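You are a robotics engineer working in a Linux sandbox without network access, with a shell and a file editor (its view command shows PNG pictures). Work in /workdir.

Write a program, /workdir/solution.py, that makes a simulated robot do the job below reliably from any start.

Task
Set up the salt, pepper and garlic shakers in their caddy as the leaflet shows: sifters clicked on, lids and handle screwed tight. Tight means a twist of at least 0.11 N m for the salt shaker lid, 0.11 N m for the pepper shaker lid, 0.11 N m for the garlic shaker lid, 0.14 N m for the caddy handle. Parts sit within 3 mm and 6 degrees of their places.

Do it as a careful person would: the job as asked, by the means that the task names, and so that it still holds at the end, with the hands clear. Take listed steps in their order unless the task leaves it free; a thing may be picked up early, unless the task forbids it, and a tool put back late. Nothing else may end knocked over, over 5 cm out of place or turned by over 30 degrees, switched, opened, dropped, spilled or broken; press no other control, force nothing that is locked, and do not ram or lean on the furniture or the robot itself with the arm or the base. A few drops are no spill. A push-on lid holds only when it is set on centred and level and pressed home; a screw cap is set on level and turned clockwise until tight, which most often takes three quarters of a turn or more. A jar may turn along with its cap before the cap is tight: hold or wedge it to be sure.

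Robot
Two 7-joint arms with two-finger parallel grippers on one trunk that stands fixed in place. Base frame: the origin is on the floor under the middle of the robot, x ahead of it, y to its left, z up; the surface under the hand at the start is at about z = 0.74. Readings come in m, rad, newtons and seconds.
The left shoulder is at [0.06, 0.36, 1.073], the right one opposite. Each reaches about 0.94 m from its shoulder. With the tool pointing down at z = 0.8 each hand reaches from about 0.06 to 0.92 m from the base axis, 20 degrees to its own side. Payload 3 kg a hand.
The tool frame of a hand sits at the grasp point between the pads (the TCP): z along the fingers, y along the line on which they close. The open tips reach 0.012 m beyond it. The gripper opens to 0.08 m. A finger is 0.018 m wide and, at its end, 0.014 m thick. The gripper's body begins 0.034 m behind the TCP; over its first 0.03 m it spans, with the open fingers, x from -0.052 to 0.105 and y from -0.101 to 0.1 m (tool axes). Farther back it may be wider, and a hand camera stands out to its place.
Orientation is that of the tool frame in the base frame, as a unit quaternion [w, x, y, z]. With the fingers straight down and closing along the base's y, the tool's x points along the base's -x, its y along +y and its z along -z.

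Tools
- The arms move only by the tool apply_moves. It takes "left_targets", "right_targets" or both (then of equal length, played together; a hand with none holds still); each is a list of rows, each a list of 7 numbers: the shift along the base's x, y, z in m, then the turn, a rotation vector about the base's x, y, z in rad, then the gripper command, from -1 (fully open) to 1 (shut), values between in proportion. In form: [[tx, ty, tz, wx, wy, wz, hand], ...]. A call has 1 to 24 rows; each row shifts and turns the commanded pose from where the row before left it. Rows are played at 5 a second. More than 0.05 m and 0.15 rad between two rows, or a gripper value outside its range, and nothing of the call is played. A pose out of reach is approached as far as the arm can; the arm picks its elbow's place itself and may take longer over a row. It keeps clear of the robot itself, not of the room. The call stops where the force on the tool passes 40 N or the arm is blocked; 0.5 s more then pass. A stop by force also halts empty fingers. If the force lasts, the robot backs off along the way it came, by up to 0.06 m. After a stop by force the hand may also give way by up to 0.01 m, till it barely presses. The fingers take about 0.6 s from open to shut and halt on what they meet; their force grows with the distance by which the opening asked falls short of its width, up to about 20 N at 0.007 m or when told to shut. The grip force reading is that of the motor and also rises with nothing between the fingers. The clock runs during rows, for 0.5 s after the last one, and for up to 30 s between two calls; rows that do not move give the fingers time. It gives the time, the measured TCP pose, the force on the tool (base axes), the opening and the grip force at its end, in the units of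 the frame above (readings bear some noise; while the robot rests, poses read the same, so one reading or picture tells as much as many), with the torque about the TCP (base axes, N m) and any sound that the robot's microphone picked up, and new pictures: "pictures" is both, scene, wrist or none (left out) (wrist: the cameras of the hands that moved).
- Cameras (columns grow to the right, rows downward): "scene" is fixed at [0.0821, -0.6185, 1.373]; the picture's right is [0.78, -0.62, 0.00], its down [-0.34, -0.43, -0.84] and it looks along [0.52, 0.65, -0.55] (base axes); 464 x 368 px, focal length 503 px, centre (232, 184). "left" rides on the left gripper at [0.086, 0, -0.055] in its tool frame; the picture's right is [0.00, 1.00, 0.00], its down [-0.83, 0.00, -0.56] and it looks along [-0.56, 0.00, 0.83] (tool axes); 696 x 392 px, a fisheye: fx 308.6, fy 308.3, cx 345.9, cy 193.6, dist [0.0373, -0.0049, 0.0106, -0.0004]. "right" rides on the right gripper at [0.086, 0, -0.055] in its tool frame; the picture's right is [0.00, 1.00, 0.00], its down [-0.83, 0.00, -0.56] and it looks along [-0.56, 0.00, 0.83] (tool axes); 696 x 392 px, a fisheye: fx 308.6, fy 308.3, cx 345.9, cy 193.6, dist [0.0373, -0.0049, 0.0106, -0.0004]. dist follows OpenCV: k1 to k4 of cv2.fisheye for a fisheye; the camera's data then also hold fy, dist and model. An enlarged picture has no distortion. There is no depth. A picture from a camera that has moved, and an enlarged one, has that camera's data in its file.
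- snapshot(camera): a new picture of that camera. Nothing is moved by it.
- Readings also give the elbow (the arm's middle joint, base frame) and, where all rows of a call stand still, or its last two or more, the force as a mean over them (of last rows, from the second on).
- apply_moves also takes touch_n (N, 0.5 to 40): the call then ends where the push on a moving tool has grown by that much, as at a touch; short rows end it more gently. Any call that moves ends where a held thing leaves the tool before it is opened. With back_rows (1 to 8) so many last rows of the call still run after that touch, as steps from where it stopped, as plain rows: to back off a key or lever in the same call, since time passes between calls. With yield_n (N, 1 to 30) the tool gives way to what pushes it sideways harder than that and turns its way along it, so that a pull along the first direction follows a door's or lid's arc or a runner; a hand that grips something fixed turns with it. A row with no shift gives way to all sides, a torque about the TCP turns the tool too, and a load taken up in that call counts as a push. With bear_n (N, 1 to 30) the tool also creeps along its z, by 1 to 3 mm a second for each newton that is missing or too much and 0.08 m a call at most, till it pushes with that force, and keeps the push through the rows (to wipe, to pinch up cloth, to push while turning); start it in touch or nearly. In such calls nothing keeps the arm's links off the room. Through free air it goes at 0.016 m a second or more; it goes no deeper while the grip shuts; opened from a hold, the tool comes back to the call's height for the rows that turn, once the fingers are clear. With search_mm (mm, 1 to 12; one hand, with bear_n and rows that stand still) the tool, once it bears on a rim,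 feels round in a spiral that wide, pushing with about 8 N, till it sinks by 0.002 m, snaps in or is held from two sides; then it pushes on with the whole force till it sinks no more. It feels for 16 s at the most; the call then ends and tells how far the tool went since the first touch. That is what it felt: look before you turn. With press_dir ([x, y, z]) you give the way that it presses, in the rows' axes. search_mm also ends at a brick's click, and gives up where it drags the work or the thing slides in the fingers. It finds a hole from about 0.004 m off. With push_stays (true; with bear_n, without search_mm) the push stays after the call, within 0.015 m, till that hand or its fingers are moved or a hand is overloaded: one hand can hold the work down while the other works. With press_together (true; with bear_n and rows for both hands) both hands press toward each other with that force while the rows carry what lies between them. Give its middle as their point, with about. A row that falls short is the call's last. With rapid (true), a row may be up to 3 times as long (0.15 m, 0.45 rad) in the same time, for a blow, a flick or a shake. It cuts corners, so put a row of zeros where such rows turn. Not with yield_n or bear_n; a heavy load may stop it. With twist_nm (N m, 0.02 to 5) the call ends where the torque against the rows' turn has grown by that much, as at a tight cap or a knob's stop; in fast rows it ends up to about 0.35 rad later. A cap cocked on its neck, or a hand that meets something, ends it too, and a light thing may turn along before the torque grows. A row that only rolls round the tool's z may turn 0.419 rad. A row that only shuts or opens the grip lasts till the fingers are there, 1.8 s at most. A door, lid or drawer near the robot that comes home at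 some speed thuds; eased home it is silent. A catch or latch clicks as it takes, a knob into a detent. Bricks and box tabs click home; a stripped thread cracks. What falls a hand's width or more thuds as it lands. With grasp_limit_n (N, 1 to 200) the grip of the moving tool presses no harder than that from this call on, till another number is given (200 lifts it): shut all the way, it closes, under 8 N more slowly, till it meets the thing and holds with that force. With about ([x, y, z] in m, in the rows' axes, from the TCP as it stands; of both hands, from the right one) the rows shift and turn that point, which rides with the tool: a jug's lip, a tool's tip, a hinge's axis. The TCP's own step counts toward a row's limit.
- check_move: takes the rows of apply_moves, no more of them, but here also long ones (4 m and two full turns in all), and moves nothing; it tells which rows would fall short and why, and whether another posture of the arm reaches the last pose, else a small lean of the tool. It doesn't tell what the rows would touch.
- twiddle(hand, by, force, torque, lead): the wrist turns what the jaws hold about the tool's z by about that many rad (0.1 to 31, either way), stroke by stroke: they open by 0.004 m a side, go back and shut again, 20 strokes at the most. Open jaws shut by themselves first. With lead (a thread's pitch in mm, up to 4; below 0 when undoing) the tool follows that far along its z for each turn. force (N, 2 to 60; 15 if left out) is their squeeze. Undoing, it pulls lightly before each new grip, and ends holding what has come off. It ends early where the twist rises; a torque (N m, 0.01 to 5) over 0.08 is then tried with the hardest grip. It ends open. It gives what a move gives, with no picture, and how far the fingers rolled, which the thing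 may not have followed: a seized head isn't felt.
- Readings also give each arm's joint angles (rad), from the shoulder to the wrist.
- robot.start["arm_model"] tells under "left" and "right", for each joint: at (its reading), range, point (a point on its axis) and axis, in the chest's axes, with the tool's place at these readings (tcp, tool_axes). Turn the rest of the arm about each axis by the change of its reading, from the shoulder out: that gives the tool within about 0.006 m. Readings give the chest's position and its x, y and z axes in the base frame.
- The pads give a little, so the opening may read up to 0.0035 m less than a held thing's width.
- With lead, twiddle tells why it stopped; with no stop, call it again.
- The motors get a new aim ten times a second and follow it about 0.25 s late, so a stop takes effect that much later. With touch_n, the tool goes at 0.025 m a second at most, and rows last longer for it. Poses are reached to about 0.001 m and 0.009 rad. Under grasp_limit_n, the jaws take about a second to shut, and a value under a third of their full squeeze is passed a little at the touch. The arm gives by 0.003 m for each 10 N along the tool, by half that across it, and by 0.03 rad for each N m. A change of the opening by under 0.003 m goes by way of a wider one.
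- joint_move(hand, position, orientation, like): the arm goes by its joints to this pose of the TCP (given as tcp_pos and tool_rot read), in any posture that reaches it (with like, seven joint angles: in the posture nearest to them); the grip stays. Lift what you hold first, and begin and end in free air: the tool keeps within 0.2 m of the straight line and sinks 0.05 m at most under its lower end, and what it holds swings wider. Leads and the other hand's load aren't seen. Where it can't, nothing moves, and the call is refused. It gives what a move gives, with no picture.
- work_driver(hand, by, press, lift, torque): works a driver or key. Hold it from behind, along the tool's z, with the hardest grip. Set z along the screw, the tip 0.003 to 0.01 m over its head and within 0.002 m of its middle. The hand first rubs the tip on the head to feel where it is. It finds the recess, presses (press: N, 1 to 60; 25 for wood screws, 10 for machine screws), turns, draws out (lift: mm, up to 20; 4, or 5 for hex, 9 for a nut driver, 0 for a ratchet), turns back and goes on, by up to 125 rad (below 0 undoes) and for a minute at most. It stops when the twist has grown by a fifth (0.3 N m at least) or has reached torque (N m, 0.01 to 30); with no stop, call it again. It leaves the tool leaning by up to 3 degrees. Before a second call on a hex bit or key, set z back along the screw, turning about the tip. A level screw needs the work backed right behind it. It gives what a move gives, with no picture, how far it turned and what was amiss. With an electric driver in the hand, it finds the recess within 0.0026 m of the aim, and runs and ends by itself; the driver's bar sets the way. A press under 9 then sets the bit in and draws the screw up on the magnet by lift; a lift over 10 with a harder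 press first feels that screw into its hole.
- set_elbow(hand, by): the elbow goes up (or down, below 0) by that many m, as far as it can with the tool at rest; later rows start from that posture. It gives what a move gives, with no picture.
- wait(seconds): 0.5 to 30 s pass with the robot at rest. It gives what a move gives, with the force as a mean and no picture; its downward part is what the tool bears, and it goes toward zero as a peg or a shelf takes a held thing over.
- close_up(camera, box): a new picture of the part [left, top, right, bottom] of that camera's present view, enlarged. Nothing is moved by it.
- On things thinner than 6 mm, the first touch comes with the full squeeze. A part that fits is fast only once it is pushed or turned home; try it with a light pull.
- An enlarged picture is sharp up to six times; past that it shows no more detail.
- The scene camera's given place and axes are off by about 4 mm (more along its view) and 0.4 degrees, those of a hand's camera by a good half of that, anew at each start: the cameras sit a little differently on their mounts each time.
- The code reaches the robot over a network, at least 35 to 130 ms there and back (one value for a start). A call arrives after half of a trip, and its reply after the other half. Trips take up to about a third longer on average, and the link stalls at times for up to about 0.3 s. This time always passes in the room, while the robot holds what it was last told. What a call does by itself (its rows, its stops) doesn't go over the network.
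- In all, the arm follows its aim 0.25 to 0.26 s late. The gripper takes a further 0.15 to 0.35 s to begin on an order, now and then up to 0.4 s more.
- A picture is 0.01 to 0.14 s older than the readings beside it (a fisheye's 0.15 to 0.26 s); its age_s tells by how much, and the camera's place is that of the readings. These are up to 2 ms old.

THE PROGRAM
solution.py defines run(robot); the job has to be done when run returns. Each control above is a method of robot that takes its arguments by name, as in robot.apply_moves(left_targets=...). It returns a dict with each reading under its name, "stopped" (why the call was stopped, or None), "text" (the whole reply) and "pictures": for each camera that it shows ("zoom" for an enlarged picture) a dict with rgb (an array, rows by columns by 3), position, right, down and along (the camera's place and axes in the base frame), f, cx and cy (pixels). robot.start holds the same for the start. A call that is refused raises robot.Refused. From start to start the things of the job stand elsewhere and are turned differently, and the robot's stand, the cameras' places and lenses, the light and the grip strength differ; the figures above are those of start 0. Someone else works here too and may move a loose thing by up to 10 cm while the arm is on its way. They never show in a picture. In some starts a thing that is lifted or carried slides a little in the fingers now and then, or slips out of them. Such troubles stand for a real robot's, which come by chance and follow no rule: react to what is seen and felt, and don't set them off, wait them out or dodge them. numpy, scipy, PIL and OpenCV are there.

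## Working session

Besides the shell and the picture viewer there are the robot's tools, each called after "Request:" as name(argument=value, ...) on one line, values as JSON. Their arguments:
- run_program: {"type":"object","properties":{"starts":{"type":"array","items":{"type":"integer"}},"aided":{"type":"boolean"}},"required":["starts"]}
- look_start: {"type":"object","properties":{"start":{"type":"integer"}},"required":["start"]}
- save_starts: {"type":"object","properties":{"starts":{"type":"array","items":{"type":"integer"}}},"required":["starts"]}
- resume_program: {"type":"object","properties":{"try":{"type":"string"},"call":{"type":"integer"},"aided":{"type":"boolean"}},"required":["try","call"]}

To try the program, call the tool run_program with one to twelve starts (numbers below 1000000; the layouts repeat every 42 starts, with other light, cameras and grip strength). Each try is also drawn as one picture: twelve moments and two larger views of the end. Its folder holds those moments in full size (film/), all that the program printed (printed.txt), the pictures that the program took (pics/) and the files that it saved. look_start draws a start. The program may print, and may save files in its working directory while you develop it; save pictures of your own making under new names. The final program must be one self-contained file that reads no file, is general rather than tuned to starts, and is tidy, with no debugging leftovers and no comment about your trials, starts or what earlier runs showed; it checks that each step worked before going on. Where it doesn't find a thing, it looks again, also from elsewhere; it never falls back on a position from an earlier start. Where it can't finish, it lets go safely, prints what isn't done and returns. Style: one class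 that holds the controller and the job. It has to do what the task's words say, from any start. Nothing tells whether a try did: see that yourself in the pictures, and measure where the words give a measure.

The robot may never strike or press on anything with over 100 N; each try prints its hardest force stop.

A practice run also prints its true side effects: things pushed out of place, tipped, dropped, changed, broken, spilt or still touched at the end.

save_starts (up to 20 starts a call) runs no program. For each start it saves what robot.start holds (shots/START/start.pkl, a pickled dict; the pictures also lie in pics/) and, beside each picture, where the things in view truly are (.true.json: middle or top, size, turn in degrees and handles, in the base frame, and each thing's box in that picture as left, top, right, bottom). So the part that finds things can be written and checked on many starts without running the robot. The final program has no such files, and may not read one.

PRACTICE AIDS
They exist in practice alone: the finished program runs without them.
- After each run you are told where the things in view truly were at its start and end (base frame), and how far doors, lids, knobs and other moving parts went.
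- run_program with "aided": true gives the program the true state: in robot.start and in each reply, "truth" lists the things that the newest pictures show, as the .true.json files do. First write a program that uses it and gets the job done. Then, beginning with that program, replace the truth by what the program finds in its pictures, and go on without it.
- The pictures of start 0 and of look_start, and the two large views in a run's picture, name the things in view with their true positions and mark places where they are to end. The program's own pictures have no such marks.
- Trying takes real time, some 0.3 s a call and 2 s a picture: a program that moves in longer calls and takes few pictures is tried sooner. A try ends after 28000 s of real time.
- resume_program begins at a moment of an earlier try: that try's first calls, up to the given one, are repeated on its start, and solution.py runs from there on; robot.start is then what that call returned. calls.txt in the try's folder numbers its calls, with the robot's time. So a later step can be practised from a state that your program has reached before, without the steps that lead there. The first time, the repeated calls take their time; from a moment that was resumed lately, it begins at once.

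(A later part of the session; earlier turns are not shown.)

```bash
cd /workdir && sed -n 1,440p src/p5_job.py
```

```text
# ---------------------------------------------------------------- the job

OPEN, SHUT = 0.08, 0.0
CRUISE = TABLE + 0.155      # the hand and its load cross the table above this height
WIDTH = {'jar': 0.046, 'sifter': 0.035, 'lid': 0.043, 'handle': 0.030}
OVERLAP = {'jar': 0.0285, 'sifter': 0.0085, 'lid': 0.018, 'handle': 0.010}   # of a part with its seat
THREAD = {'lid': SimpleNamespace(lead=3.0, travel=0.0044, torque=0.2, squeeze=17),
          'handle': SimpleNamespace(lead=1.25, travel=0.0035, torque=0.24, squeeze=27)}
STROKE = 1.0                # how far a leaning hand turns a thread with one grip
# Where the left hand looks over the table from, as x, y, z, yaw and lean; the right hand mirrors it.
LOOKOUTS = [[(0.42, 0.32, 1.05, 0, 0.2), (0.62, 0.35, 1.04, -1.1, 0.15), (0.62, 0.19, 1.03, 0.5, 0.3)],
            [(0.70, 0.22, 1.0, 0, -0.1), (0.45, 0.19, 1.0, 1.2, 0.1), (0.32, 0.19, 1.05, -0.5, -0.2)]]
PARKED = (0.36, 0.42, 1.05, 0, 0)
READY = (0.6, 0.22, 1.05, 0, 0)
# The hands' poses, with crossed fingers, when one passes a part to the other.
MEETING = np.array([0.56, -0.03, 1.05])
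FACING = {'left': turned(tool(MEETING), [-np.pi / 2, 0, 0], MEETING), 'right': tool(MEETING, -np.pi / 2, np.pi / 2)}
WALLS = [box((0, 2000), (590 * side, 2000 * side), (0, 2000)) for side in SIDE.values()]
CLOSE_REACHES = (4, 3, 2, 1.2, 0.8, 0.5, 0.4)
first = itemgetter(0)


def own_side(hand, x, y, z, yaw, lean):
    return tool((x, y * SIDE[hand], z), yaw * SIDE[hand], lean)


def differ(a, b):
    """The distance and the angle between two poses."""
    return np.linalg.norm(a[:3, 3] - b[:3, 3]), np.linalg.norm(turn_vector(a[:3, :3].T @ b[:3, :3]))


def within(a, b, distance, angle):
    return np.less(differ(a, b), (distance, angle)).all()


def spins(kind, pose):
    """The poses that look the same as this one."""
    count = 4 if kind == 'jar' else 36
    return [pose @ frame(turn(UP * k * 2 * np.pi / count)) for k in range(count)]


def spun_like(kind, pose, other):
    """Of the poses that look the same as this one, the nearest to another."""
    if kind in PROFILE:
        return frame(turn(swing(other[:3, 2], pose[:3, 2])) @ other[:3, :3], pose[:3, 3])
    return min(spins(kind, pose), key=lambda option: differ(option, other)[1])


def squared(kind, pose):
    """The pose of a round part, spun until its y is level."""
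    if kind not in PROFILE or abs(pose[2, 2]) > 0.9999:
        return pose
    return pose @ frame(turn(UP * np.arctan2(pose[2, 1], pose[2, 0])))


def levelled(pose, about):
    return turned(pose, swing(pose[:3, 2], UP), about)


def flattened(kind, pose):
    """The nearest pose in which a part stands on an end or lies on a side."""
    pose = squared(kind, pose)
    axis = pose[:3, np.argmax(np.abs(pose[2, :3]))]
    return turned(pose, swing(axis, UP * np.sign(axis[2])), middle(kind, pose))


class Job:
    """The controller and the job. A step that goes wrong raises RuntimeError and is tried anew."""

    def __init__(self, robot):
        self.robot = robot
        self.start = self.readings = robot.start
        self.grip = dict.fromkeys(SIDE, OPEN)
        self.cameras = {}
        self.slabs, self.rails, self.leaflet, self.cloth = [], [], [], None
        self.held = self.active = None
        self.snapped = False
        self.shunned = []
        self.caddy = self.part('caddy', 'caddy')
        jars = [self.part(f'{spice} shaker', 'jar', COLOUR[spice], self.caddy, POCKET[spice]) for spice in SPICES]
        sifters = [self.part(f'{spice} sifter', 'sifter', jar.colour, jar, UP * 0.0835)
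                   for spice, jar in zip(SPICES, jars)]
        lids = [self.part(f'{spice} shaker lid', 'lid', jar.colour, jar, UP * 0.0762)
                for spice, jar in zip(SPICES, jars)]
        handle = self.part('caddy handle', 'handle', DARK, self.caddy, STUD + UP * THREAD['handle'].travel)
        self.stages = [jars, sifters, lids, [handle]]
        self.parts = [self.caddy, *jars, *sifters, *lids, handle]

    @staticmethod
    def part(name, kind, colour=DARK, base=None, seat=None):
        return SimpleNamespace(name=name, kind=kind, colour=colour, base=base, seat=seat,
                               pose=None, lost=True, dropped=False, mounted=False, fast=False, tries=0, searches=0)

    # ------------------------------------------------------------ moving

    def tcp(self, hand):
        w, *xyz = self.readings[f'{hand}_tool_rot']
        return frame(Rotation.from_quat([*xyz, w]).as_matrix(), self.readings[f'{hand}_tcp_pos'])

    def opening(self, hand):
        return self.readings[f'{hand}_opening']

    def note(self, reply):
        """Takes in a reply's readings and follows what is held."""
        self.readings = reply
        self.snapped |= 'snap' in str(reply.get('heard'))
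        if self.held:
            hand, part = self.held.hand, self.held.part
            self.update(part, self.tcp(hand) @ self.held.pose)
            if self.opening(hand) < 0.5 * self.held.width:
                self.held, part.lost, part.dropped = None, True, True
                raise RuntimeError(f'the {part.name} slipped out of the fingers')
        return reply

    def move(self, ways, step=0.04, rest=0, **options):
        """Takes each hand through its list of poses. Returns why the move stopped early, or None."""
        rows = {}
        for hand, way in ways.items():
            poses = [self.tcp(hand)]
            for goal in way:
                poses += path(hand, poses[-1], goal, step)
            rows[hand] = [[*(b[:3, 3] - a[:3, 3]), *turn_vector(b[:3, :3] @ a[:3, :3].T)]
                          for a, b in zip(poses, poses[1:])]
        count = max(map(len, rows.values())) + rest
        targets = {f'{hand}_targets': [[*map(float, row), 1 - 2 * self.grip[hand] / OPEN]
                                       for row in own + [[0] * 6] * (count - len(own))]
                   for hand, own in rows.items()}
        for first in range(0, count, 24):
            batch = {name: own[first:first + 24] for name, own in targets.items()}
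            stopped = self.note(self.robot.apply_moves(**batch, **options))['stopped']
            if stopped:
                return stopped
        return None

    def go(self, hand, *way, **options):
        """A move that has to arrive."""
        stopped = self.move({hand: way}, **options)
        if stopped or not within(self.tcp(hand), way[-1], 0.02, 0.06):
            self.shunned.append((hand, way[-1]))
            raise RuntimeError(f'the {hand} hand did not arrive: {stopped}')

    def set_grip(self, hand, opening, limit=200):
        self.grip[hand] = opening
        self.move({hand: []}, rest=1, grasp_limit_n=limit)

    def cruising(self, hand, *poses):
        """The height of the TCP at which the hand and its load, turned as in any of poses, clear everything."""
        points = np.vstack(gripper_blocks(OPEN))
        if self.held and self.held.hand == hand:
            points = np.vstack([points, place(self.held.pose, np.vstack(blocks(self.held.part.kind)))])
        return CRUISE - min((points @ pose[2, :3]).min() for pose in poses)

    def way_to(self, hand, goal):
        """Poses that lead up and across to the goal, raised to the cruising height."""
        start = self.tcp(hand)
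        z = self.cruising(hand, start, *path(hand, start, goal, 1))
        return [raised(start, z), raised(goal, z), raised(goal, self.cruising(hand, goal))]

    def parked(self, hand):
        return within(self.tcp(hand), own_side(hand, *PARKED), 0.03, 0.3)

    def crooked(self, hand):
        """Whether the upper arm has rolled away from its usual posture, so that the elbow may swing out."""
        return bool(abs(self.readings[f'{hand}_joint angles'][2]) > 0.8)

    def lift_elbow(self, hand):
        if abs(self.readings[f'{hand}_elbow'][1]) > 0.43:
            with suppress(self.robot.Refused):
                self.note(self.robot.set_elbow(hand=hand, by=0.2))

    def take_up(self, hand, *stations):
        """Takes an empty hand to each of stations, with the arm in its usual posture."""
        if not self.parked(hand):
            self.move({hand: self.way_to(hand, own_side(hand, *READY))})
            self.lift_elbow(hand)
        for station in stations:
            pose = own_side(hand, *station)
            try:
                self.note(self.robot.joint_move(hand=hand, position=pose[:3, 3].tolist(), orientation=[0, 0, 1, 0],
                                                like=self.start[f'{hand}_joint angles']))
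            except self.robot.Refused:
                self.move({hand: [pose]})

    def park(self, hand):
        if not self.parked(hand):
            self.take_up(hand, *[READY] * self.crooked(hand), PARKED)

    def come_out(self, hand):
        if self.parked(hand) or self.crooked(hand):
            self.take_up(hand, READY)

    def come_over(self, hand, goal):
        """Brings a hand to rest above a pose, with the other one out of its way."""
        self.park(OTHER[hand])
        if not self.held:
            self.come_out(hand)
        self.active = hand
        self.go(hand, *self.way_to(hand, goal), rest=2)
        self.lift_elbow(hand)

    # ------------------------------------------------------------ looking

    def view(self, hand, picture):
        tcp, camera = self.tcp(hand), self.cameras[hand]
        fingers = [place(tcp, block) for block in gripper_blocks(self.opening(hand))[:5]]
        return make_view(picture, camera.gains, tcp @ camera.mount, fingers)

    def wide_view(self, hand):
        return self.view(hand, self.robot.snapshot(camera=hand)['pictures'][hand])

    def close_view(self, hand, *parts):
        lens = self.cameras[hand].lens
        lens.pose = self.tcp(hand) @ self.cameras[hand].mount
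        pixels = project(lens, np.vstack([block for part in parts for block in self.blocks_of(part)]))
        size = np.array(lens.mask.shape[::-1])
        half = int(np.clip(np.ptp(pixels, axis=0).max() / 2 + 30, 55, size[1] / 2 - 1))
        centre = np.clip((pixels.min(0) + pixels.max(0)) / 2, half, size - half).astype(int)
        reply = self.robot.close_up(camera=hand, box=[*map(int, centre - half), *map(int, centre + half)])
        return self.view(hand, reply['pictures']['zoom'])

    def calibrate(self, hand, pictures):
        """Finds a camera's colour cast from the wood, and its mount from the open fingers' pads."""
        gains = white_balance(pictures)
        views = [make_view(picture, gains, MOUNT) for picture in pictures]
        seeds = [frame(position=MOUNT[:3, :3] @ shift) for shift in box((-4, 0, 4), (-4, 0, 4), (-6, 0, 6))]
        fits = [fit(views, 'pads', DARK, seed, CLOSE_REACHES, spread=[0.003] * 3 + [0.002] * 3) for seed in seeds]
        pads = max(fits, key=itemgetter(1))[0]
        self.cameras[hand] = SimpleNamespace(gains=gains, mount=np.linalg.inv(pads) @ MOUNT, lens=views[0])

    def survey(self, lookouts):
        """Looks over the table with both hands and finds all loose things."""
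        self.grip = dict.fromkeys(SIDE, OPEN)
        for hand in sorted(SIDE, key=self.parked):
            self.come_out(hand)
        shots = []
        for lookout in lookouts:
            self.move({hand: self.way_to(hand, own_side(hand, *lookout)) for hand in SIDE}, rest=3)
            shots += [(hand, self.readings, self.robot.snapshot(camera=hand)['pictures'][hand]) for hand in SIDE]
        for hand in SIDE.keys() - self.cameras.keys():
            self.calibrate(hand, [picture for name, _, picture in shots if name == hand])
        views = []
        for hand, self.readings, picture in shots:
            views.append(self.view(hand, picture))
        if self.cloth is None:
            self.leaflet = find_leaflet(views)
            self.slabs, self.rails = find_boards(views)
            self.cloth = cloth_heights(views)
        self.find(views, [part for part in self.parts if not part.mounted], 0.3)

    def find(self, views, parts, least):
        """Seeks parts in wide views, and takes what is found with more than the least support."""
        placed = [part for part in self.parts if not part.lost and not any(self.rests_on(part, p) for p in parts)]
        known = [block for part in placed for block in self.blocks_of(part)]
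        others = solids(self.leaflet + self.rails + known)
        for support, part, pose in search(views, parts, known + self.leaflet, others):
            if support > least:
                self.update(part, self.settled(part, views, pose, (4, 3, 2, 1.5), others))

    def glance(self, hand):
        """Checks the loose things in a hand's wide view, and follows those that have moved."""
        view = self.wide_view(hand)
        loose = [part for part in self.parts if not part.mounted and not (self.held and self.held.part is part)]
        for part in loose:
            if not part.lost:
                others = self.hiding(part)
                points = place(part.pose, outline(part.kind, part.colour, view, part.pose)[:, :3])
                if (shows(view, points) & ~hidden(others, view.eye, points)).sum() > 0.7 * len(points):
                    part.lost = fit([view], part.kind, part.colour, part.pose, (4, 3, 2, 1.5), others)[1] < 0.28
        if any(part.lost for part in loose):
            self.find([view], [part for part in loose if part.lost], 0.5)

    def inspect(self, hand, part, views):
        """Measures a loose part in close views. The last one, from where the hand is, has to show it there."""
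        others, reaches = self.hiding(part), (8, 6, *CLOSE_REACHES)
        pose = best_fit(views, part, variants(part.kind, part.pose, [*LEANING, *LYING]), reaches, others)[0][1]
        pose = self.settled(part, views, right_way_up(views[-1], part.kind, pose), CLOSE_REACHES, others)
        if fit(views[-1:], part.kind, part.colour, pose, (0.8, 0.5, 0.4), others)[1] < 0.42:
            part.lost = True
            self.shunned.append((hand, backed(self.tcp(hand), -0.07)))
            raise RuntimeError(f'the {part.name} is not where it was')
        self.update(part, spun_like(part.kind, pose, part.pose))

    def refit(self, part, view):
        """Measures an upright part that should be about where it is believed to be. Tells whether it is."""
        lean = 0.004 if part.kind == 'jar' else 0.05
        spread = LEVEL if part is self.caddy else (0.004, 0.004, 0.003, lean, lean, 0.1)
        start = levelled(part.pose, middle(part.kind, part.pose))
        pose, support = fit([view], part.kind, part.colour, start, CLOSE_REACHES, self.hiding(part), spread)
        if support > 0.38:
            self.update(part, pose)
        return support > 0.38

    def measure(self, hand, *parts):
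        """Measures the caddy or parts in it, from where the hand is or else from a step aside."""
        tcp = self.tcp(hand)
        aside = moved(tcp, np.copysign(0.08, -tcp[0, 1]) * tcp[:3, 1])
        for way in ([], [raised(aside, self.cruising(hand, tcp))]):
            if way:
                self.move({hand: way}, rest=2)
            view = self.close_view(hand, *parts)
            missing = [part for part in parts if not self.refit(part, view)]
            if not missing:
                return
        for part in (self.caddy, *missing):
            part.lost, part.mounted, part.fast = True, False, False
        raise RuntimeError(f'the {missing[0].name} is not where it was')

    def measure_held(self):
        """Measures how the held part sits in the fingers. Tells whether it could be made out."""
        hand, part = self.held.hand, self.held.part
        view, tcp = self.close_view(hand, part), self.tcp(hand)
        taken = tcp @ self.held.taken
        spread = (0.005, 0.002, 0.005, 0.05, 0.2, 0.05)
        seeds = [moved(turned(taken, tcp[:3, 1] * angle, tcp[:3, 3]), -UP * sag)
                 for sag in (0, 0.007, 0.014, 0.021) for angle in (0, -0.25, 0.25, -0.55, 0.55)]
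        fits = [fit([view], part.kind, part.colour, seed, (6, *CLOSE_REACHES), spread=spread, axes=tcp[:3, :3])
                for seed in seeds]
        pose, support = max(fits, key=lambda result: result[1] - min(differ(result[0], taken)[1] / 3, 0.07))
        if support > 0.42:
            self.held.pose = np.linalg.inv(tcp) @ pose
            self.update(part, pose)
        return support > 0.42

    # ------------------------------------------------------------ what is where

    def rests_on(self, part, base):
        return part is base or (part.mounted and self.rests_on(part.base, base))

    def level_under(self, part, point):
        """The height of the table, a board or the caddy's pockets under a point."""
        spot = np.array([*point[:2], TABLE + 0.001])
        if part is not self.caddy and gaps(solids(self.blocks_of(self.caddy)), spot).min() < 0:
            return TABLE + POCKET['salt'][2]
        return TABLE + BOARD * (gaps(solids(self.slabs), spot).min() < 0.002)

    def settled(self, part, views, pose, reaches, others):
        """The pose, or one near it that fits about as well and in which the part rests flat."""
        flat = resting(part.kind, flattened(part.kind, pose), self.level_under(part, middle(part.kind, pose)))
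        flat, support = fit(views, part.kind, part.colour, flat, reaches, others, FLAT)
        free = fit(views, part.kind, part.colour, pose, reaches[-1:], others)[1]
        return flat if support > free - 0.04 else pose

    def update(self, base, pose):
        """Gives a part a new pose; what is mounted on it goes along."""
        for part in self.parts:
            if part is not base and self.rests_on(part, base):
                part.pose = pose @ np.linalg.inv(base.pose) @ part.pose
        base.pose, base.lost = pose, False

    @staticmethod
    def blocks_of(part):
        return [] if part.pose is None else [place(part.pose, block) for block in blocks(part.kind)]

    def around(self, part):
        """The blocks of everything but this part, the boards and the table."""
        return self.leaflet + self.rails + [block for other in self.parts if other is not part
                                            for block in self.blocks_of(other)]

    def hiding(self, part):
        return solids(self.around(part))

    def seat(self, part):
        """The pose of a part that has been set on its base, but not yet screwed."""
        position = place(part.base.pose, part.seat)
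        return frame(levelled(part.base.pose, position)[:3, :3], position)

    def misfit(self, part):
        """How far a part is beside its seat, how far above it, and how much it leans."""
        offset = middle(part.kind, part.pose) - middle(part.kind, self.seat(part))
        return np.hypot(*offset[:2]), offset[2], tilt(part.pose)

    def note_seated(self, part):
        """Notes whether a part, as last seen, sits on its base."""
        beside, above, lean = self.misfit(part)
        part.mounted = beside < 0.004 and -0.007 < above < 0.003 and lean < 0.1
        part.fast = part.mounted and (part.kind == 'jar' or part.kind == 'sifter' and self.snapped)

    # ------------------------------------------------------------ planning

    def room(self, part, near):
        """The solids near a point. Those that the fingers have to come close to count for less."""
        floor = [box((0, 2000), (-1000, 1000), (0, TABLE / MM))] + self.slabs
        if not self.held and np.linalg.norm(near - middle(part.kind, part.pose)) < 0.001:
            floor += self.blocks_of(part)
        things = WALLS + self.leaflet + [block for block in self.around(part)
                                         if np.linalg.norm(block.mean(0)[:2] - near[:2]) < 0.4]
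        room = solids(floor + things)
        room.firm = np.arange(len(floor + things)) >= len(floor)
        room.corners = np.vstack(floor + things)
        room.owners = np.cumsum([0] + [len(block) for block in (floor + things)[:-1]])
        return room

    def crowding(self, hand, poses, opening, room):
        """How near a hand's poses bring it to things, and how deep into cloth."""
        points = np.array([np.vstack([place(pose, hand_points(opening)), forearm_points(hand, pose)])
                           for pose in poses])
        poking = gaps(hand_solids(opening), np.array([local(pose, room.corners) for pose in poses])).min((0, 2))
        gap = np.minimum(gaps(room, points).min((0, 1)), np.minimum.reduceat(poking, room.owners))
        near = 4 * np.exp(-gap.clip(0) / 0.0015) + 5 * room.firm * np.exp(-gap.clip(0) / 0.0045) - 4000 * gap.clip(None, 0)
        rows, columns = np.moveaxis(cells(points), -1, 0)
        sunk = np.where(self.cloth[rows, columns] > TABLE, self.cloth[rows, columns] - points[..., 2], 0).clip(0)
        return near.sum() + 200 * sunk[:, :PAD_POINTS].max() + 150 * sunk.max()

    def cost(self, hand, poses, opening, room):
        """How bad a hand's poses are: near the arm's limits, crowded, tried in vain, or a long way round."""
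        lean, wound = leaning(poses[0]), abs(twist(hand, poses[0]))
        spans = [stretch(hand, pose) for pose in poses]
        if lean > 0.95 or wound > TWIST or max(spans) > REACH or min(spans) < 0.27:
            return np.inf
        vain = sum(name == hand and within(raised(pose, 2), raised(poses[0], 2), 0.06, 0.4)
                   for name, pose in self.shunned)
        effort = 0.5 * min(differ(self.tcp(hand), poses[0])[1], 0.6) + 0.5 * (hand != self.active)
        apart = np.hypot(*(place(poses[0], [0 * UP, -0.2 * UP])[:, :2] * [1, -SIDE[hand]] - PARKED[:2]).T).min()
        return (self.crowding(hand, poses, opening, room) + 3 * vain ** 2 + effort + 0.02 * wound ** 4 + lean ** 2
                + np.interp(apart, [0.2, 0.3], [20, 0])
                + np.interp(max(spans), [0.27, 0.4, 0.6, 0.69, REACH - 0.004, REACH], [2, 0, 0, 0.4, 1.3, 4]))

    def grasp_cost(self, hand, part, pose, grasp, room):
        """The cost of a grasp (the tool's pose in the part's frame), with that of a blocked view."""
        tcp = pose @ grasp
        cost = self.cost(hand, [backed(tcp, d) for d in (0, 0.025, 0.07)], self.jaws(part), room)
        if np.isfinite(cost):
            eye = place(backed(tcp, 0.07), MOUNT[:3, 3])
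            cost += 4 * hidden(room.hiding, eye, place(pose, np.vstack(blocks(part.kind)))).mean()
            cost += 3 * (part.kind == 'jar' and not facing_quarters(local(pose, eye), 0.15))
        return cost

    @staticmethod
    def jaws(part):
        return WIDTH[part.kind] + 0.009

    def best_release(self, hand, part, grasp, goals):
        """The cost and the tool pose for putting a part down at the best of goals, with this grasp."""
        options = [(extra + self.cost(hand, [pose @ grasp], self.jaws(part), room), pose @ grasp)
                   for extra, room, poses in goals for pose in poses]
        return min(options, key=first, default=(np.inf, None))

    def seat_goals(self, part):
```

```bash
cd /workdir && sed -n 441,870p src/p5_job.py
```

```text
        seat = self.seat(part)
        return [(0, self.room(part, seat[:3, 3]), spins(part.kind, seat))]

    def free_spots(self, part, radius):
        """A few places on the bare table, far from other things and near the caddy."""
        spots = box(np.arange(380, 760, 20), np.arange(-460, 461, 20), [TABLE / MM])
        bare = cv2.distanceTransform((self.cloth <= TABLE).astype('u1'), cv2.DIST_L2, 3) * CELL
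        free = np.minimum(gaps(solids(self.slabs + self.around(part)), spots + UP * 0.004).min(1),
                          bare[tuple(cells(spots).T)])
        merit = free.clip(0, 0.1) - 0.1 * np.linalg.norm(spots - self.caddy.pose[:3, 3], axis=1)
        chosen = []
        for k in np.argsort(-merit):
            if free[k] > radius and all(np.linalg.norm(spots[k] - spot) > 0.09 for spot in chosen):
                chosen.append(spots[k])
        return chosen[:5]

    def standing_goals(self, part):
        return [(0, self.room(part, spot), spins('lid', frame(position=spot))[::3])
                for spot in self.free_spots(part, 0.045)]

    def lying_goals(self, part):
        """Places to lay a part down at, each with the cost of the grasp that would stand it up there."""
        goals = []
        lying = frame(turn([0, np.pi / 2, 0]))
        for spot in self.free_spots(part, HEIGHT[part.kind] / 2 + 0.015):
            room = self.room(part, spot)
            room.hiding = self.hiding(part)
            for heading in np.arange(8) * np.pi / 4:
                pose = frame(turn(UP * heading)) @ lying
                pose = resting(part.kind, through(pose, UP * HEIGHT[part.kind] / 2, spot))
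                extra = min(self.grasp_cost(hand, part, option, grasps(part.kind, -0.8)[0][0], room)
                            for hand in SIDE for option in spins('jar', pose))
                goals += [(extra, room, spins('jar', pose))] * bool(extra < 8)
        return goals

    def turning_goals(self, part):
        return [(0, self.room(part, MEETING), spins('lid', tool(MEETING)))]

    def plan(self, part, aside=False):
        """The best hand and grasp for a loose part, and the route: the method that gives its goals."""
        part.pose = squared(part.kind, part.pose)
        room = self.room(part, middle(part.kind, part.pose))
        room.hiding = self.hiding(part)
        leans = sorted(np.radians(np.arange(-172.5, 181, 7.5)), key=abs)
        askew = lambda lean, weight: (0.5 + weight * min(lean ** 2, 1)) * (lean != 0)
        routes, seating = [], 0
        if not aside:
            seats = self.seat_goals(part)
            seating = min(askew(lean, 14) + self.best_release(hand, part, grasps(part.kind, lean)[0][0], seats)[0]
                          for lean in leans[:7] for hand in SIDE)
            routes.append((0, 14, self.seat_goals))
        routes.append((seating + 2.5, 1, self.standing_goals))
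        if abs(part.pose[2, 2]) < 0.7:
            routes.append((seating + 7, 1, self.lying_goals))
        if part.pose[2, 2] < -0.7:
            routes = [(0, 1, self.turning_goals)]

        @cache
        def picks(hand, lean):
            options = [sorted(((extra + self.grasp_cost(hand, part, part.pose, spin @ grasp, room), spin @ grasp)
                               for spin in spins(part.kind, np.eye(4))), key=first)
                       for grasp, extra in grasps(part.kind, lean)]
            return [option[0] for option in options]

        best = SimpleNamespace(cost=70, hand=None)
        for detour, weight, route in routes:
            goals = route(part) if detour < best.cost else []
            for lean, hand in product(leans if goals else [], SIDE):
                bias = detour + askew(lean, weight)
                for cost, grasp in picks(hand, lean) if bias < best.cost else []:
                    if bias + cost < best.cost:
                        cost += bias + self.best_release(hand, part, grasp, goals)[0]
                        if cost < best.cost:
                            best = SimpleNamespace(cost=cost, hand=hand, grasp=grasp, route=route)
        return best

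    def in_the_way(self, part, cost):
        """The loose part, if there is one, without which this one would cost far less to take to its seat."""
        ends = np.array([middle(part.kind, part.pose), self.seat(part)[:3, 3]])
        gains = [(6, None)]
        for other in self.parts[1:]:
            if other is part or other.mounted or other.lost:
                continue
            if np.linalg.norm(ends - middle(other.kind, other.pose), axis=1).min() < 0.16:
                pose, other.pose = other.pose, None
                gain = cost - self.plan(part).cost
                other.pose = pose
                gains.append((gain - self.plan(other, aside=True).cost if gain > 6 else 0, other))
        return max(gains, key=first)[1]

    def soon_barred(self):
        """A far part, if there is one, that would be much harder to take with the shakers in the caddy."""
        jars = self.stages[0]
        poses = [jar.pose for jar in jars]
        for part in self.parts[4:]:
            if part.lost or min(stretch(hand, tool(part.pose[:3, 3])) for hand in SIDE) < REACH:
                continue
            now = self.plan(part, aside=True).cost
            for jar in jars:
                jar.pose = moved(self.seat(jar), UP * 0.011)
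            later = self.plan(part, aside=True).cost
            for jar, pose in zip(jars, poses):
                jar.pose = pose
            if later > now + 3:
                return part
        return None

    def plan_fastening(self, part, pose):
        """The best hand and grasp for a part on its seat: upright, or leaning if it is too far for that."""
        room = self.room(part, middle(part.kind, part.pose))
        for lean in np.radians([0, 12, 17, 22, 27, 32]):
            sweep = np.array([-0.5, 0, 0.5]) * STROKE if lean and part.kind in THREAD else [0]
            worst = lambda hand, grasp: max(
                self.cost(hand, [pose @ frame(turn(UP * angle)) @ grasp], self.jaws(part), room) for angle in sweep)
            options = [spin @ grasps(part.kind, lean)[0][0] for spin in spins(part.kind, np.eye(4))]
            cost, hand, grasp = min(((worst(hand, grasp), hand, grasp) for hand in SIDE for grasp in options), key=first)
            if cost < 30:
                return hand, grasp
        raise RuntimeError(f'the {part.name} is out of reach')

    # ------------------------------------------------------------ steps

    def approach(self, part, plan, aside):
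        """Brings the best hand just above a loose part and measures it. Returns the plan as it is then."""
        views = []
        for _ in range(5):
            hand = plan.hand
            if hand is None:
                part.lost = True
                raise RuntimeError(f'there is no way to grasp the {part.name}')
            self.grip[hand] = self.jaws(part)
            self.come_over(hand, backed(part.pose @ plan.grasp, 0.07))
            before = middle(part.kind, part.pose)
            self.glance(hand)
            views.append(self.close_view(hand, part))
            self.inspect(hand, part, views[-1:])
            if np.linalg.norm(middle(part.kind, part.pose) - before) > 0.005:
                del views[:-1]
            elif views[1:]:
                self.inspect(hand, part, views)
            plan = self.plan(part, aside)
            if plan.hand != hand:
                continue
            tcp = part.pose @ plan.grasp
            over = raised(backed(tcp, 0.07), self.tcp(hand)[2, 3])
            if within(self.tcp(hand), over, 0.025, 0.28):
                self.go(hand, over, backed(tcp, 0.07), rest=2)
                views.append(self.close_view(hand, part))
                self.inspect(hand, part, views)
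                if within(part.pose @ plan.grasp, tcp, 0.005, 0.1):
                    return plan
                plan = self.plan(part, aside)
        raise RuntimeError(f'the {part.name} looks different from each side')

    def grasp(self, hand, part, grasp):
        tcp, room = part.pose @ grasp, self.room(part, middle(part.kind, part.pose))
        self.grip[hand] = min(self.jaws(part) + np.array([0, -0.004, 0.004]),
                              key=lambda opening: self.crowding(hand, [tcp], opening, room))
        self.reach_for(hand, part, tcp)
        self.set_grip(hand, SHUT)
        tcp = self.tcp(hand)
        if not 0.012 < self.opening(hand) < WIDTH[part.kind] + 0.003:
            self.shunned.append((hand, tcp))
            raise RuntimeError(f'the fingers did not close on the {part.name}')
        taken = np.linalg.inv(tcp) @ part.pose
        taken = taken @ frame(turn(UP * wrap(4 * np.arctan2(taken[1, 1], taken[1, 0])) / 4))
        origin = self.held.origin if self.held else part.pose
        self.held = SimpleNamespace(hand=hand, part=part, taken=taken, pose=taken, width=self.opening(hand), origin=origin)

    def turn_over(self):
        """Passes a part that is held by its bottom to the other hand, which takes it by its top."""
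        giver, part = self.held.hand, self.held.part
        taker = OTHER[giver]
        self.come_over(giver, tool(MEETING))
        self.go(giver, FACING[giver], rest=2)
        self.measure_held()
        grasp = min((spin @ grasps(part.kind, 0)[0][0] for spin in spins(part.kind, np.eye(4))),
                    key=lambda option: differ(part.pose @ option, FACING[taker])[1])
        self.grip[taker] = OPEN
        self.go(taker, backed(part.pose @ grasp, 0.15), backed(part.pose @ grasp, 0.07))
        self.grasp(taker, part, grasp)
        self.set_grip(giver, OPEN)
        for hand in (giver, taker):
            self.go(hand, backed(self.tcp(hand), 0.12), own_side(hand, *READY))

    def reach_for(self, hand, part, tcp):
        """Slides the open fingers along a part until they are at tcp."""
        for way in ([backed(tcp, 0.06), backed(tcp, 0.008)], [tcp]):
            stopped = self.move({hand: way}, touch_n=5)
            if stopped and differ(self.tcp(hand), tcp)[0] > 0.003:
                self.shunned.append((hand, tcp))
                raise RuntimeError(f'the fingers met something beside the {part.name}')

    def put(self, route):
        """Takes the held part to the best of its goals and lets it go there."""
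        hand, part = self.held.hand, self.held.part
        seating = route == self.seat_goals
        release = None
        for _ in range(8):
            if release is None:
                cost, release = self.best_release(hand, part, np.linalg.inv(self.held.pose), route(part))
                if cost > 30:
                    raise RuntimeError(f'there is no room to put the {part.name} down')
                goal = release @ self.held.pose
                self.come_over(hand, release)
            self.glance(hand)
            seen = self.measure_held()
            if not seen and route != self.lying_goals:
                raise RuntimeError(f'the {part.name} cannot be made out in the fingers')
            if seating:
                self.measure(hand, part.base)
                goal = self.seat(part) if part.kind in PROFILE else spun_like(part.kind, self.seat(part), goal)
            if part.kind in PROFILE:
                goal = spun_like(part.kind, goal, release @ self.held.pose)
            corrected = goal @ np.linalg.inv(self.held.pose)
            if not within(corrected, release, 0.012, 0.2):
                release = None
            elif self.lower(hand, part, corrected, OVERLAP[part.kind] * seating) or not seen:
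                self.let_go()
                return
            else:
                self.go(hand, raised(self.tcp(hand), self.cruising(hand, corrected)), rest=2)
        raise RuntimeError(f'the {part.name} does not go into its place')

    def lower(self, hand, part, release, overlap):
        """Lowers the held part, and again a little aside if it meets a rim. Tells whether it came all the way."""
        short = lambda: self.tcp(hand)[2, 3] - release[2, 3]
        self.go(hand, raised(release, self.tcp(hand)[2, 3]), moved(release, UP * (overlap + 0.018)), step=0.03)
        for aside in (0, *ring(5)[[0, 2, 4, 1, 3]] * 1.2 * MM):
            above = lambda height: moved(release, aside + UP * height)
            if not self.move({hand: [above(overlap + 0.005)]}, touch_n=4):
                self.move({hand: [above(overlap + 0.003), above(-0.004)]}, touch_n=3.5)
            if short() < overlap - 0.001 and not self.snapped and (short() > 0.003 or part.kind == 'sifter'):
                self.move({hand: [above(-0.004)]}, touch_n=10 if part.kind == 'sifter' else 6)
            if short() < 0.003 or self.snapped:
                return True
            if not overlap or abs(short() - overlap) > 0.004:
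                break
            self.go(hand, moved(self.tcp(hand), UP * 0.005))
        return False

    def let_go(self):
        """Opens the fingers as far as there is room, so that nothing clings to them, and rises."""
        hand, part = self.held.hand, self.held.part
        room = self.room(part, middle(part.kind, part.pose))
        self.held = None
        self.set_grip(hand, min(np.arange(self.jaws(part), OPEN + MM, 0.004).clip(0, OPEN),
                                key=lambda opening: self.crowding(hand, [self.tcp(hand)], opening, room) - 250 * opening))
        self.rise(hand)

    def rise(self, hand):
        tcp = self.tcp(hand)
        self.move({hand: [raised(moved(tcp, UP * 0.055), self.cruising(hand, tcp))]}, step=0.025, rest=2)

    def check_seated(self, hand, part):
        """Looks at a part that has been put on its base, and notes whether it sits there."""
        self.measure(hand, *[part.base] * (part.base is not self.caddy), part)
        self.note_seated(part)

    def carry(self, part):
        """Takes a loose part to its seat or to a better place to grasp it at, or first moves another."""
        plan = self.plan(part)
        other = self.soon_barred() if part.kind == 'jar' else None
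        if not other and plan.cost > 14:
            other = self.in_the_way(part, plan.cost)
        if other:
            part, plan = other, self.plan(other, aside=True)
        plan = self.approach(part, plan, bool(other))
        self.note_seated(part)
        if part.mounted:
            self.rise(plan.hand)
            return
        self.grasp(plan.hand, part, plan.grasp)
        self.go(plan.hand, moved(self.tcp(plan.hand), UP * 0.03), step=0.015)
        if plan.route == self.turning_goals:
            self.turn_over()
            plan.route = self.standing_goals
        self.put(plan.route)
        if plan.route == self.seat_goals:
            self.check_seated(plan.hand, part)

    def fasten(self, part):
        """Clicks a sifter on, or screws a lid or the handle tight, once it sits on its base."""
        travel = THREAD[part.kind].travel if part.kind in THREAD else 0
        sunk = UP * np.clip(self.misfit(part)[1], -travel, 0)
        hand, grasp = self.plan_fastening(part, moved(self.seat(part), sunk))
        like = self.seat(part)
        tcp = lambda: moved(spun_like(part.kind, self.seat(part), like), sunk) @ grasp
        self.grip[hand] = self.jaws(part) if travel else 0.01
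        self.come_over(hand, backed(tcp(), 0.06))
        self.glance(hand)
        self.measure(hand, part.base)
        if travel:
            self.reach_for(hand, part, tcp())
            done = (self.twiddle if leaning(tcp()) < 0.1 else self.stroke)(hand, part, tcp())
        else:
            done = self.press(hand, moved(tcp(), UP * (HEIGHT[part.kind] - 0.002)))
        self.rise(hand)
        part.pose = moved(self.seat(part), UP * -travel / 2)
        self.check_seated(hand, part)
        part.fast = done and part.mounted and (self.snapped and not travel or self.misfit(part)[1] < 0.001 - travel * 0.7)

    def press(self, hand, tcp):
        """Pushes down with the fingertips, which are to meet a sifter's top at tcp."""
        self.go(hand, raised(tcp, self.tcp(hand)[2, 3]), moved(tcp, UP * 0.01))
        self.move({hand: [moved(tcp, UP * -0.008)]}, touch_n=12)
        if not self.snapped:
            self.move({hand: [moved(self.tcp(hand), UP * -0.005)]}, touch_n=12)
        return True

    def twiddle(self, hand, part, _):
        """Turns a thread with the upright hand. Tells whether it has become tight."""
        thread = THREAD[part.kind]
        for _ in range(3):
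            reply = self.note(self.robot.twiddle(hand=hand, by=12, force=15, torque=thread.torque, lead=thread.lead))
            if reply['stopped']:
                break
        self.grip[hand] = self.opening(hand)
        return 'torque asked for' in (reply['stopped'] or '')

    def stroke(self, hand, part, tcp):
        """Turns a thread with a leaning hand, which swings about the part's axis. Tells whether it has become tight."""
        thread = THREAD[part.kind]
        sink = UP * -thread.lead * MM / (2 * np.pi)
        at = lambda angle: turned(tcp, -UP * (angle - STROKE / 2), tcp[:3, 3])
        angle, halts = STROKE / 2, 0
        for _ in range(30):
            self.go(hand, *[at(a) for a in np.linspace(angle, 0, 9)[1:]])
            self.set_grip(hand, SHUT, thread.squeeze)
            way = [moved(at(a), sink * a) for a in np.linspace(0, STROKE, 17)[1:]]
            stopped = self.move({hand: way}, twist_nm=thread.torque)
            angle = differ(self.tcp(hand), at(0))[1]
            self.set_grip(hand, self.jaws(part) + 0.004)
            halts = halts + 1 if stopped and (angle < 0.4 or not halts) else 0
            if halts == 2:
                return True
            tcp = moved(tcp, sink * angle)
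        return False

    def look_down_on(self, part):
        """Brings the nearer hand's camera to bear on a part's place. Returns that hand."""
        x, y, _ = middle(part.kind, part.pose)
        hand = 'left' if y > 0 else 'right'
        self.grip[hand] = OPEN
        self.come_over(hand, tool((np.clip(x - 0.04, 0.35, 0.72), y, TABLE + 0.24)))
        return hand

    def look_for(self, part):
        """Looks for a part about its last place, then on its seat, and then from all round."""
        part.searches += 1
        if part.pose is not None and part.searches % 2:
            self.glance(self.look_down_on(part))
        if part.lost and part.base:
            part.pose = self.seat(part)
            with suppress(RuntimeError):
                hand = self.look_down_on(part)
                self.inspect(hand, part, [self.close_view(hand, part)])
        for lookouts in LOOKOUTS[::1 if part.searches < 4 else -1]:
            if part.lost:
                self.survey(lookouts)
        if part.lost:
            raise RuntimeError(f'the {part.name} is nowhere to be seen')

    def put_back(self):
        """Stands the held part on the table, or else lowers it where it was taken from."""
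        try:
            self.rise(self.held.hand)
            self.put(self.standing_goals)
        except RuntimeError:
            if self.held:
                hand, part = self.held.hand, self.held.part
                origin = frame(self.tcp(hand)[:3, :3], middle(part.kind, self.held.origin))
                self.move({hand: [*self.way_to(hand, origin), moved(origin, UP * 0.04)]})
                self.move({hand: [moved(origin, UP * -0.005)]}, touch_n=3)
                self.let_go()
                part.lost = True

    def withdraw(self):
        """After a setback: puts down what is held and takes the hands up."""
        while self.held:
            with suppress(RuntimeError):
                self.put_back()
        for hand in SIDE:
            tcp = self.tcp(hand)
            if self.grip[hand] == SHUT:
                self.set_grip(hand, min(self.opening(hand) + 0.012, OPEN))
            if tcp[2, 3] < self.cruising(hand, tcp) - 0.005:
                self.move({hand: [backed(tcp, 0.04)]}, step=0.02)
                self.rise(hand)

    def pending(self):
        """The parts that are not yet fast, in the leaflet's order. Of a kind, the one for a far pocket is first."""
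        order = -1 if self.caddy.pose is not None and self.caddy.pose[0, 0] > 0.5 else 1
        return [part for stage in self.stages for part in stage[::order] if not part.fast]

    def advance(self, part):
        """Takes the next step with a part."""
        self.snapped = False
        for thing in self.parts:
            if thing.lost and (thing is self.caddy or thing is part or thing.searches < 2):
                self.look_for(thing)
        if not part.mounted:
            self.note_seated(part)
        if not part.fast:
            (self.fasten if part.mounted else self.carry)(part)

    def run(self):
        self.survey(LOOKOUTS[0])
        trouble = None
        while self.pending() and self.pending()[0].tries < 14:
            part = self.pending()[0]
            part.tries += 1
            try:
                self.advance(part)
            except (RuntimeError, self.robot.Refused) as setback:
                trouble = setback
                self.withdraw()
        for hand in SIDE:
            self.park(hand)
        if self.pending():
            print(f"Not done: {', '.join(part.name for part in self.pending())}. Last setback: {trouble}.")
        else:
            print('The shakers are in the caddy, the sifters are on, and the lids and the handle are tight.')


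def run(robot):
    Job(robot).run()
```

```bash
cd /workdir && cat dev/trace.py && awk 'length>120{print FILENAME": "FNR": "length}' src/*.py && python -m pyflakes --version; python -m pycodestyle --version
```

```text
# ======== development trace (not part of the final program)
import pickle, time, traceback
np.set_printoptions(precision=4, suppress=True, linewidth=250)
_F = open('log.txt', 'w'); _T = {}; _V = []; _N = [0]; _J = [None]; _E = dict(left=0, right=0)
def _p(*a): print(*a, file=_F, flush=True)
def _mm(v): return '(' + ' '.join('%.1f' % (x * 1e3) for x in v) + ')'
class _Robot:
    def __init__(s, r):
        s._r = r; s.start = r.start; s.Refused = r.Refused; s.t = r.start['time_s']
        for t in r.start.get('truth') or []: _T[t['name']] = t
    def __getattr__(s, n):
        def call(**k):
            r = getattr(s._r, n)(**k); _N[0] += 1
            for t in r.get('truth') or []:
                o = _T.get(t['name']); j = _J[0]
                if o and 'centre' in o and np.linalg.norm(np.subtract(o['centre'], t['centre'])) > .006 and j and getattr(j, 'cur', '') != t['name']:
                    _p(f"** #{_N[0]} moved {t['name']} {o['centre']} -> {t['centre']} tilt {o.get('tilt')}->{t.get('tilt')} (last seen #{o.get('call')})")
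                _T[t['name']] = dict(t, call=_N[0])
            s.t = r.get('time_s', s.t)
            for h in SIDE:
                if h + '_elbow' in r: _E[h] = max(_E[h], abs(r[h + '_elbow'][1]))
            ex = [l[:90] for l in r['text'].split('\n') if l.startswith(('heard', 'fingers rolled', 'strokes'))] + [l[:200] for l in r['text'].split('\n') if 'short by' in l or 'as far as' in l]
            if n not in ('snapshot', 'close_up'):
                hs = [k['hand']] if 'hand' in k else [h for h in SIDE if h + '_targets' in k]
                if r['stopped'] or ex or 'touch_n' in k or 'twist_nm' in k or n != 'apply_moves':
                    h = (hs + ['right'])[0]; _p(f"   #{_N[0]} [{s.t:.0f}] {n[:7]} {h} p{r[h+'_tcp_pos']} F{r[h+'_force']} M{r[h+'_ft_torque']} w{r[h+'_opening']}", (r['stopped'] or '').split(';')[0][:130].replace('the force on the tool changed by as much as was asked', 'touch'), *ex)
            return r
        return call
def _err(part):
    t = _T.get({'caddy': 'iron caddy'}.get(part.name, part.name))
    if part.pose is None: return 'none'
    out = f"at{_mm(middle(part.kind, part.pose))} t{np.degrees(tilt(part.pose)):.1f}"
    if t and t.get('call', 0) >= _N[0] - 2: out += f" ERR{_mm(middle(part.kind, part.pose) - t['centre'])} tt{t['tilt']} ty{t['yaw']}"
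    return out
_last = []
_fit0 = fit
def fit(*a, **k):
    r = _fit0(*a, **k); _last.append(r[1]); return r
def _wrap(name, after=None, before=None):
    f = getattr(Job, name)
    def g(s, *a, **k):
        if before: _p(f"#{_N[0]} [{s.robot.t:.0f}] {name}", before(s, *a))
        t0 = time.process_time(); n0 = len(_last)
        try: r = f(s, *a, **k)
        except RuntimeError as e:
            if not getattr(e, 'seen', 0): e.seen = 1; _p(f"!! #{_N[0]} [{s.robot.t:.0f}] {name}: {e}", 'best %.2f' % max(_last[n0:] + [0]))
            raise
        if after:
            o = after(s, r, *a)
            if o: _p(f"  #{_N[0]} {name}", o, 's%.2f' % max(_last[n0:]) if _last[n0:] else '', '%.1fs' % (time.process_time() - t0) if time.process_time() - t0 > 1 else '')
        return r
    setattr(Job, name, g)
def _plan(s, r, part, *a):
    if r.hand is None: return 'NONE'
    c = r.cost; r = (r.hand, r.grasp, r.route); T = part.pose @ r[1]
    return f"{part.name} c{c:.1f} {r[0]} {r[2].__name__} h{r[1][2,3]*1e3:.1f} lam{np.degrees(np.arctan2(-r[1][2,0], -r[1][2,2])):.0f} lean{np.degrees(leaning(T)):.0f} tw{twist(r[0],T):.2f} st{stretch(r[0],T):.3f}"
_wrap('advance', before=lambda s, p: setattr(s, 'cur', p.name) or '======== ' + p.name)
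_wrap('approach', before=lambda s, p, *a: setattr(s, 'cur', p.name) or p.name)
_wrap('survey', after=lambda s, r, l: '\n' + '\n'.join(f"      {p.name} {'LOST' if p.lost else ''} {_err(p)}" for p in s.parts if not p.mounted))
_wrap('plan', after=_plan)
_wrap('in_the_way', after=lambda s, r, p, c: f'-> {r and r.name}')
_wrap('soon_barred', after=lambda s, r: r and r.name)
_wrap('inspect', after=lambda s, r, h, p, v: _err(p))
_wrap('refit', after=lambda s, r, p, v: f'{r} {p.name} {_err(p)}')
_wrap('plan_fastening', after=lambda s, r, p, P: f"{r[0]} lean{np.degrees(leaning(P@r[1])):.0f} tw{twist(r[0],P@r[1]):.2f} st{stretch(r[0],P@r[1]):.3f}")
_wrap('measure_held', after=lambda s, r: f"{r} {_err(s.held.part)} tcp-in-part{_mm(np.linalg.inv(s.held.pose)[:3,3])} axis{s.held.pose[:3,2]}")
_wrap('check_seated', after=lambda s, r, h, p: f"{_err(p)} misfit{_mm(s.misfit(p)[:2])} {p.mounted}")
_wrap('lower', after=lambda s, r, h, p, rel, o: f"{r} off{_mm(s.tcp(h)[:3,3]-rel[:3,3])}")
_wrap('reach_for', after=lambda s, r, h, p, T: f"off{_mm(s.tcp(h)[:3,3]-T[:3,3])}")
_wrap('set_grip', after=lambda s, r, h, o, *a: f"{s.opening(h)}")
_wrap('fasten', after=lambda s, r, p: f"fast {p.fast}")
_wrap('find', after=lambda s, r, v, ps, l: len(v) == 1 and '; '.join(f"{p.name} {'LOST' if p.lost else ''} {_err(p)}" for p in ps))
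for _n in ('measure', 'go', 'put', 'grasp', 'turn_over', 'look_for', 'note', 'put_back'): _wrap(_n)
_view0 = Job.view
def _view(s, hand, picture):
    v = _view0(s, hand, picture)
    _V.append(dict(call=_N[0], hand=hand, tcp=s.tcp(hand), opening=s.opening(hand), mount=s.cameras[hand].mount, gains=s.cameras[hand].gains,
                   pic={k: x for k, x in picture.items() if k != 'rgb'}, parts={p.name: p.pose for p in s.parts}, truth=dict(_T)))
    return v
Job.view = _view
def run(robot):
    job = _J[0] = Job(_Robot(robot)); t0 = time.time()
    try:
        globals().get('experiment', Job.run)(job)
    except Exception:
        _p(traceback.format_exc()); print(traceback.format_exc()[-600:])
    _p('truth', {n: (t['centre'], t.get('tilt'), t.get('yaw')) for n, t in _T.items() if any(w in n for w in ('salt', 'pepper', 'garlic', 'caddy'))})
    _p('end', job.robot.t, 'cpu %.0f' % time.process_time(), 'wall %.0f' % (time.time() - t0), 'elbow %.2f %.2f' % tuple(_E.values()))
    pickle.dump(dict(views=_V, furniture=(job.slabs, job.rails, job.leaflet, job.cloth), cameras={h: (c.gains, c.mount) for h, c in job.cameras.items()}), open('log.pkl', 'wb'))
src/p3_survey.py: 263: 122
src/p3_survey.py: 280: 126
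src/p4_arm.py: 119: 121
src/p5_job.py: 401: 123
src/p5_job.py: 556: 121
src/p5_job.py: 608: 123
src/p5_job.py: 688: 122
src/p5_job.py: 741: 122
python3.13: No module named pyflakes
python3.13: No module named pycodestyle
```

```bash
cd /workdir && ls runs | tail -12 && ls runs/031_start138 && sed -n '/^   #185/,/^   #260/p' runs/031_start138/log.txt | cut -c1-170 | grep -v '^   #' | head -60
```

```text
029_start139
030_start131
030_start133
030_start139
031_start127
031_start129
031_start132
031_start134
031_start138
031_start141
031_start147
031_start148
calls.txt
film
film.png
log.pkl
log.txt
pics
printed.txt
solution.py
```

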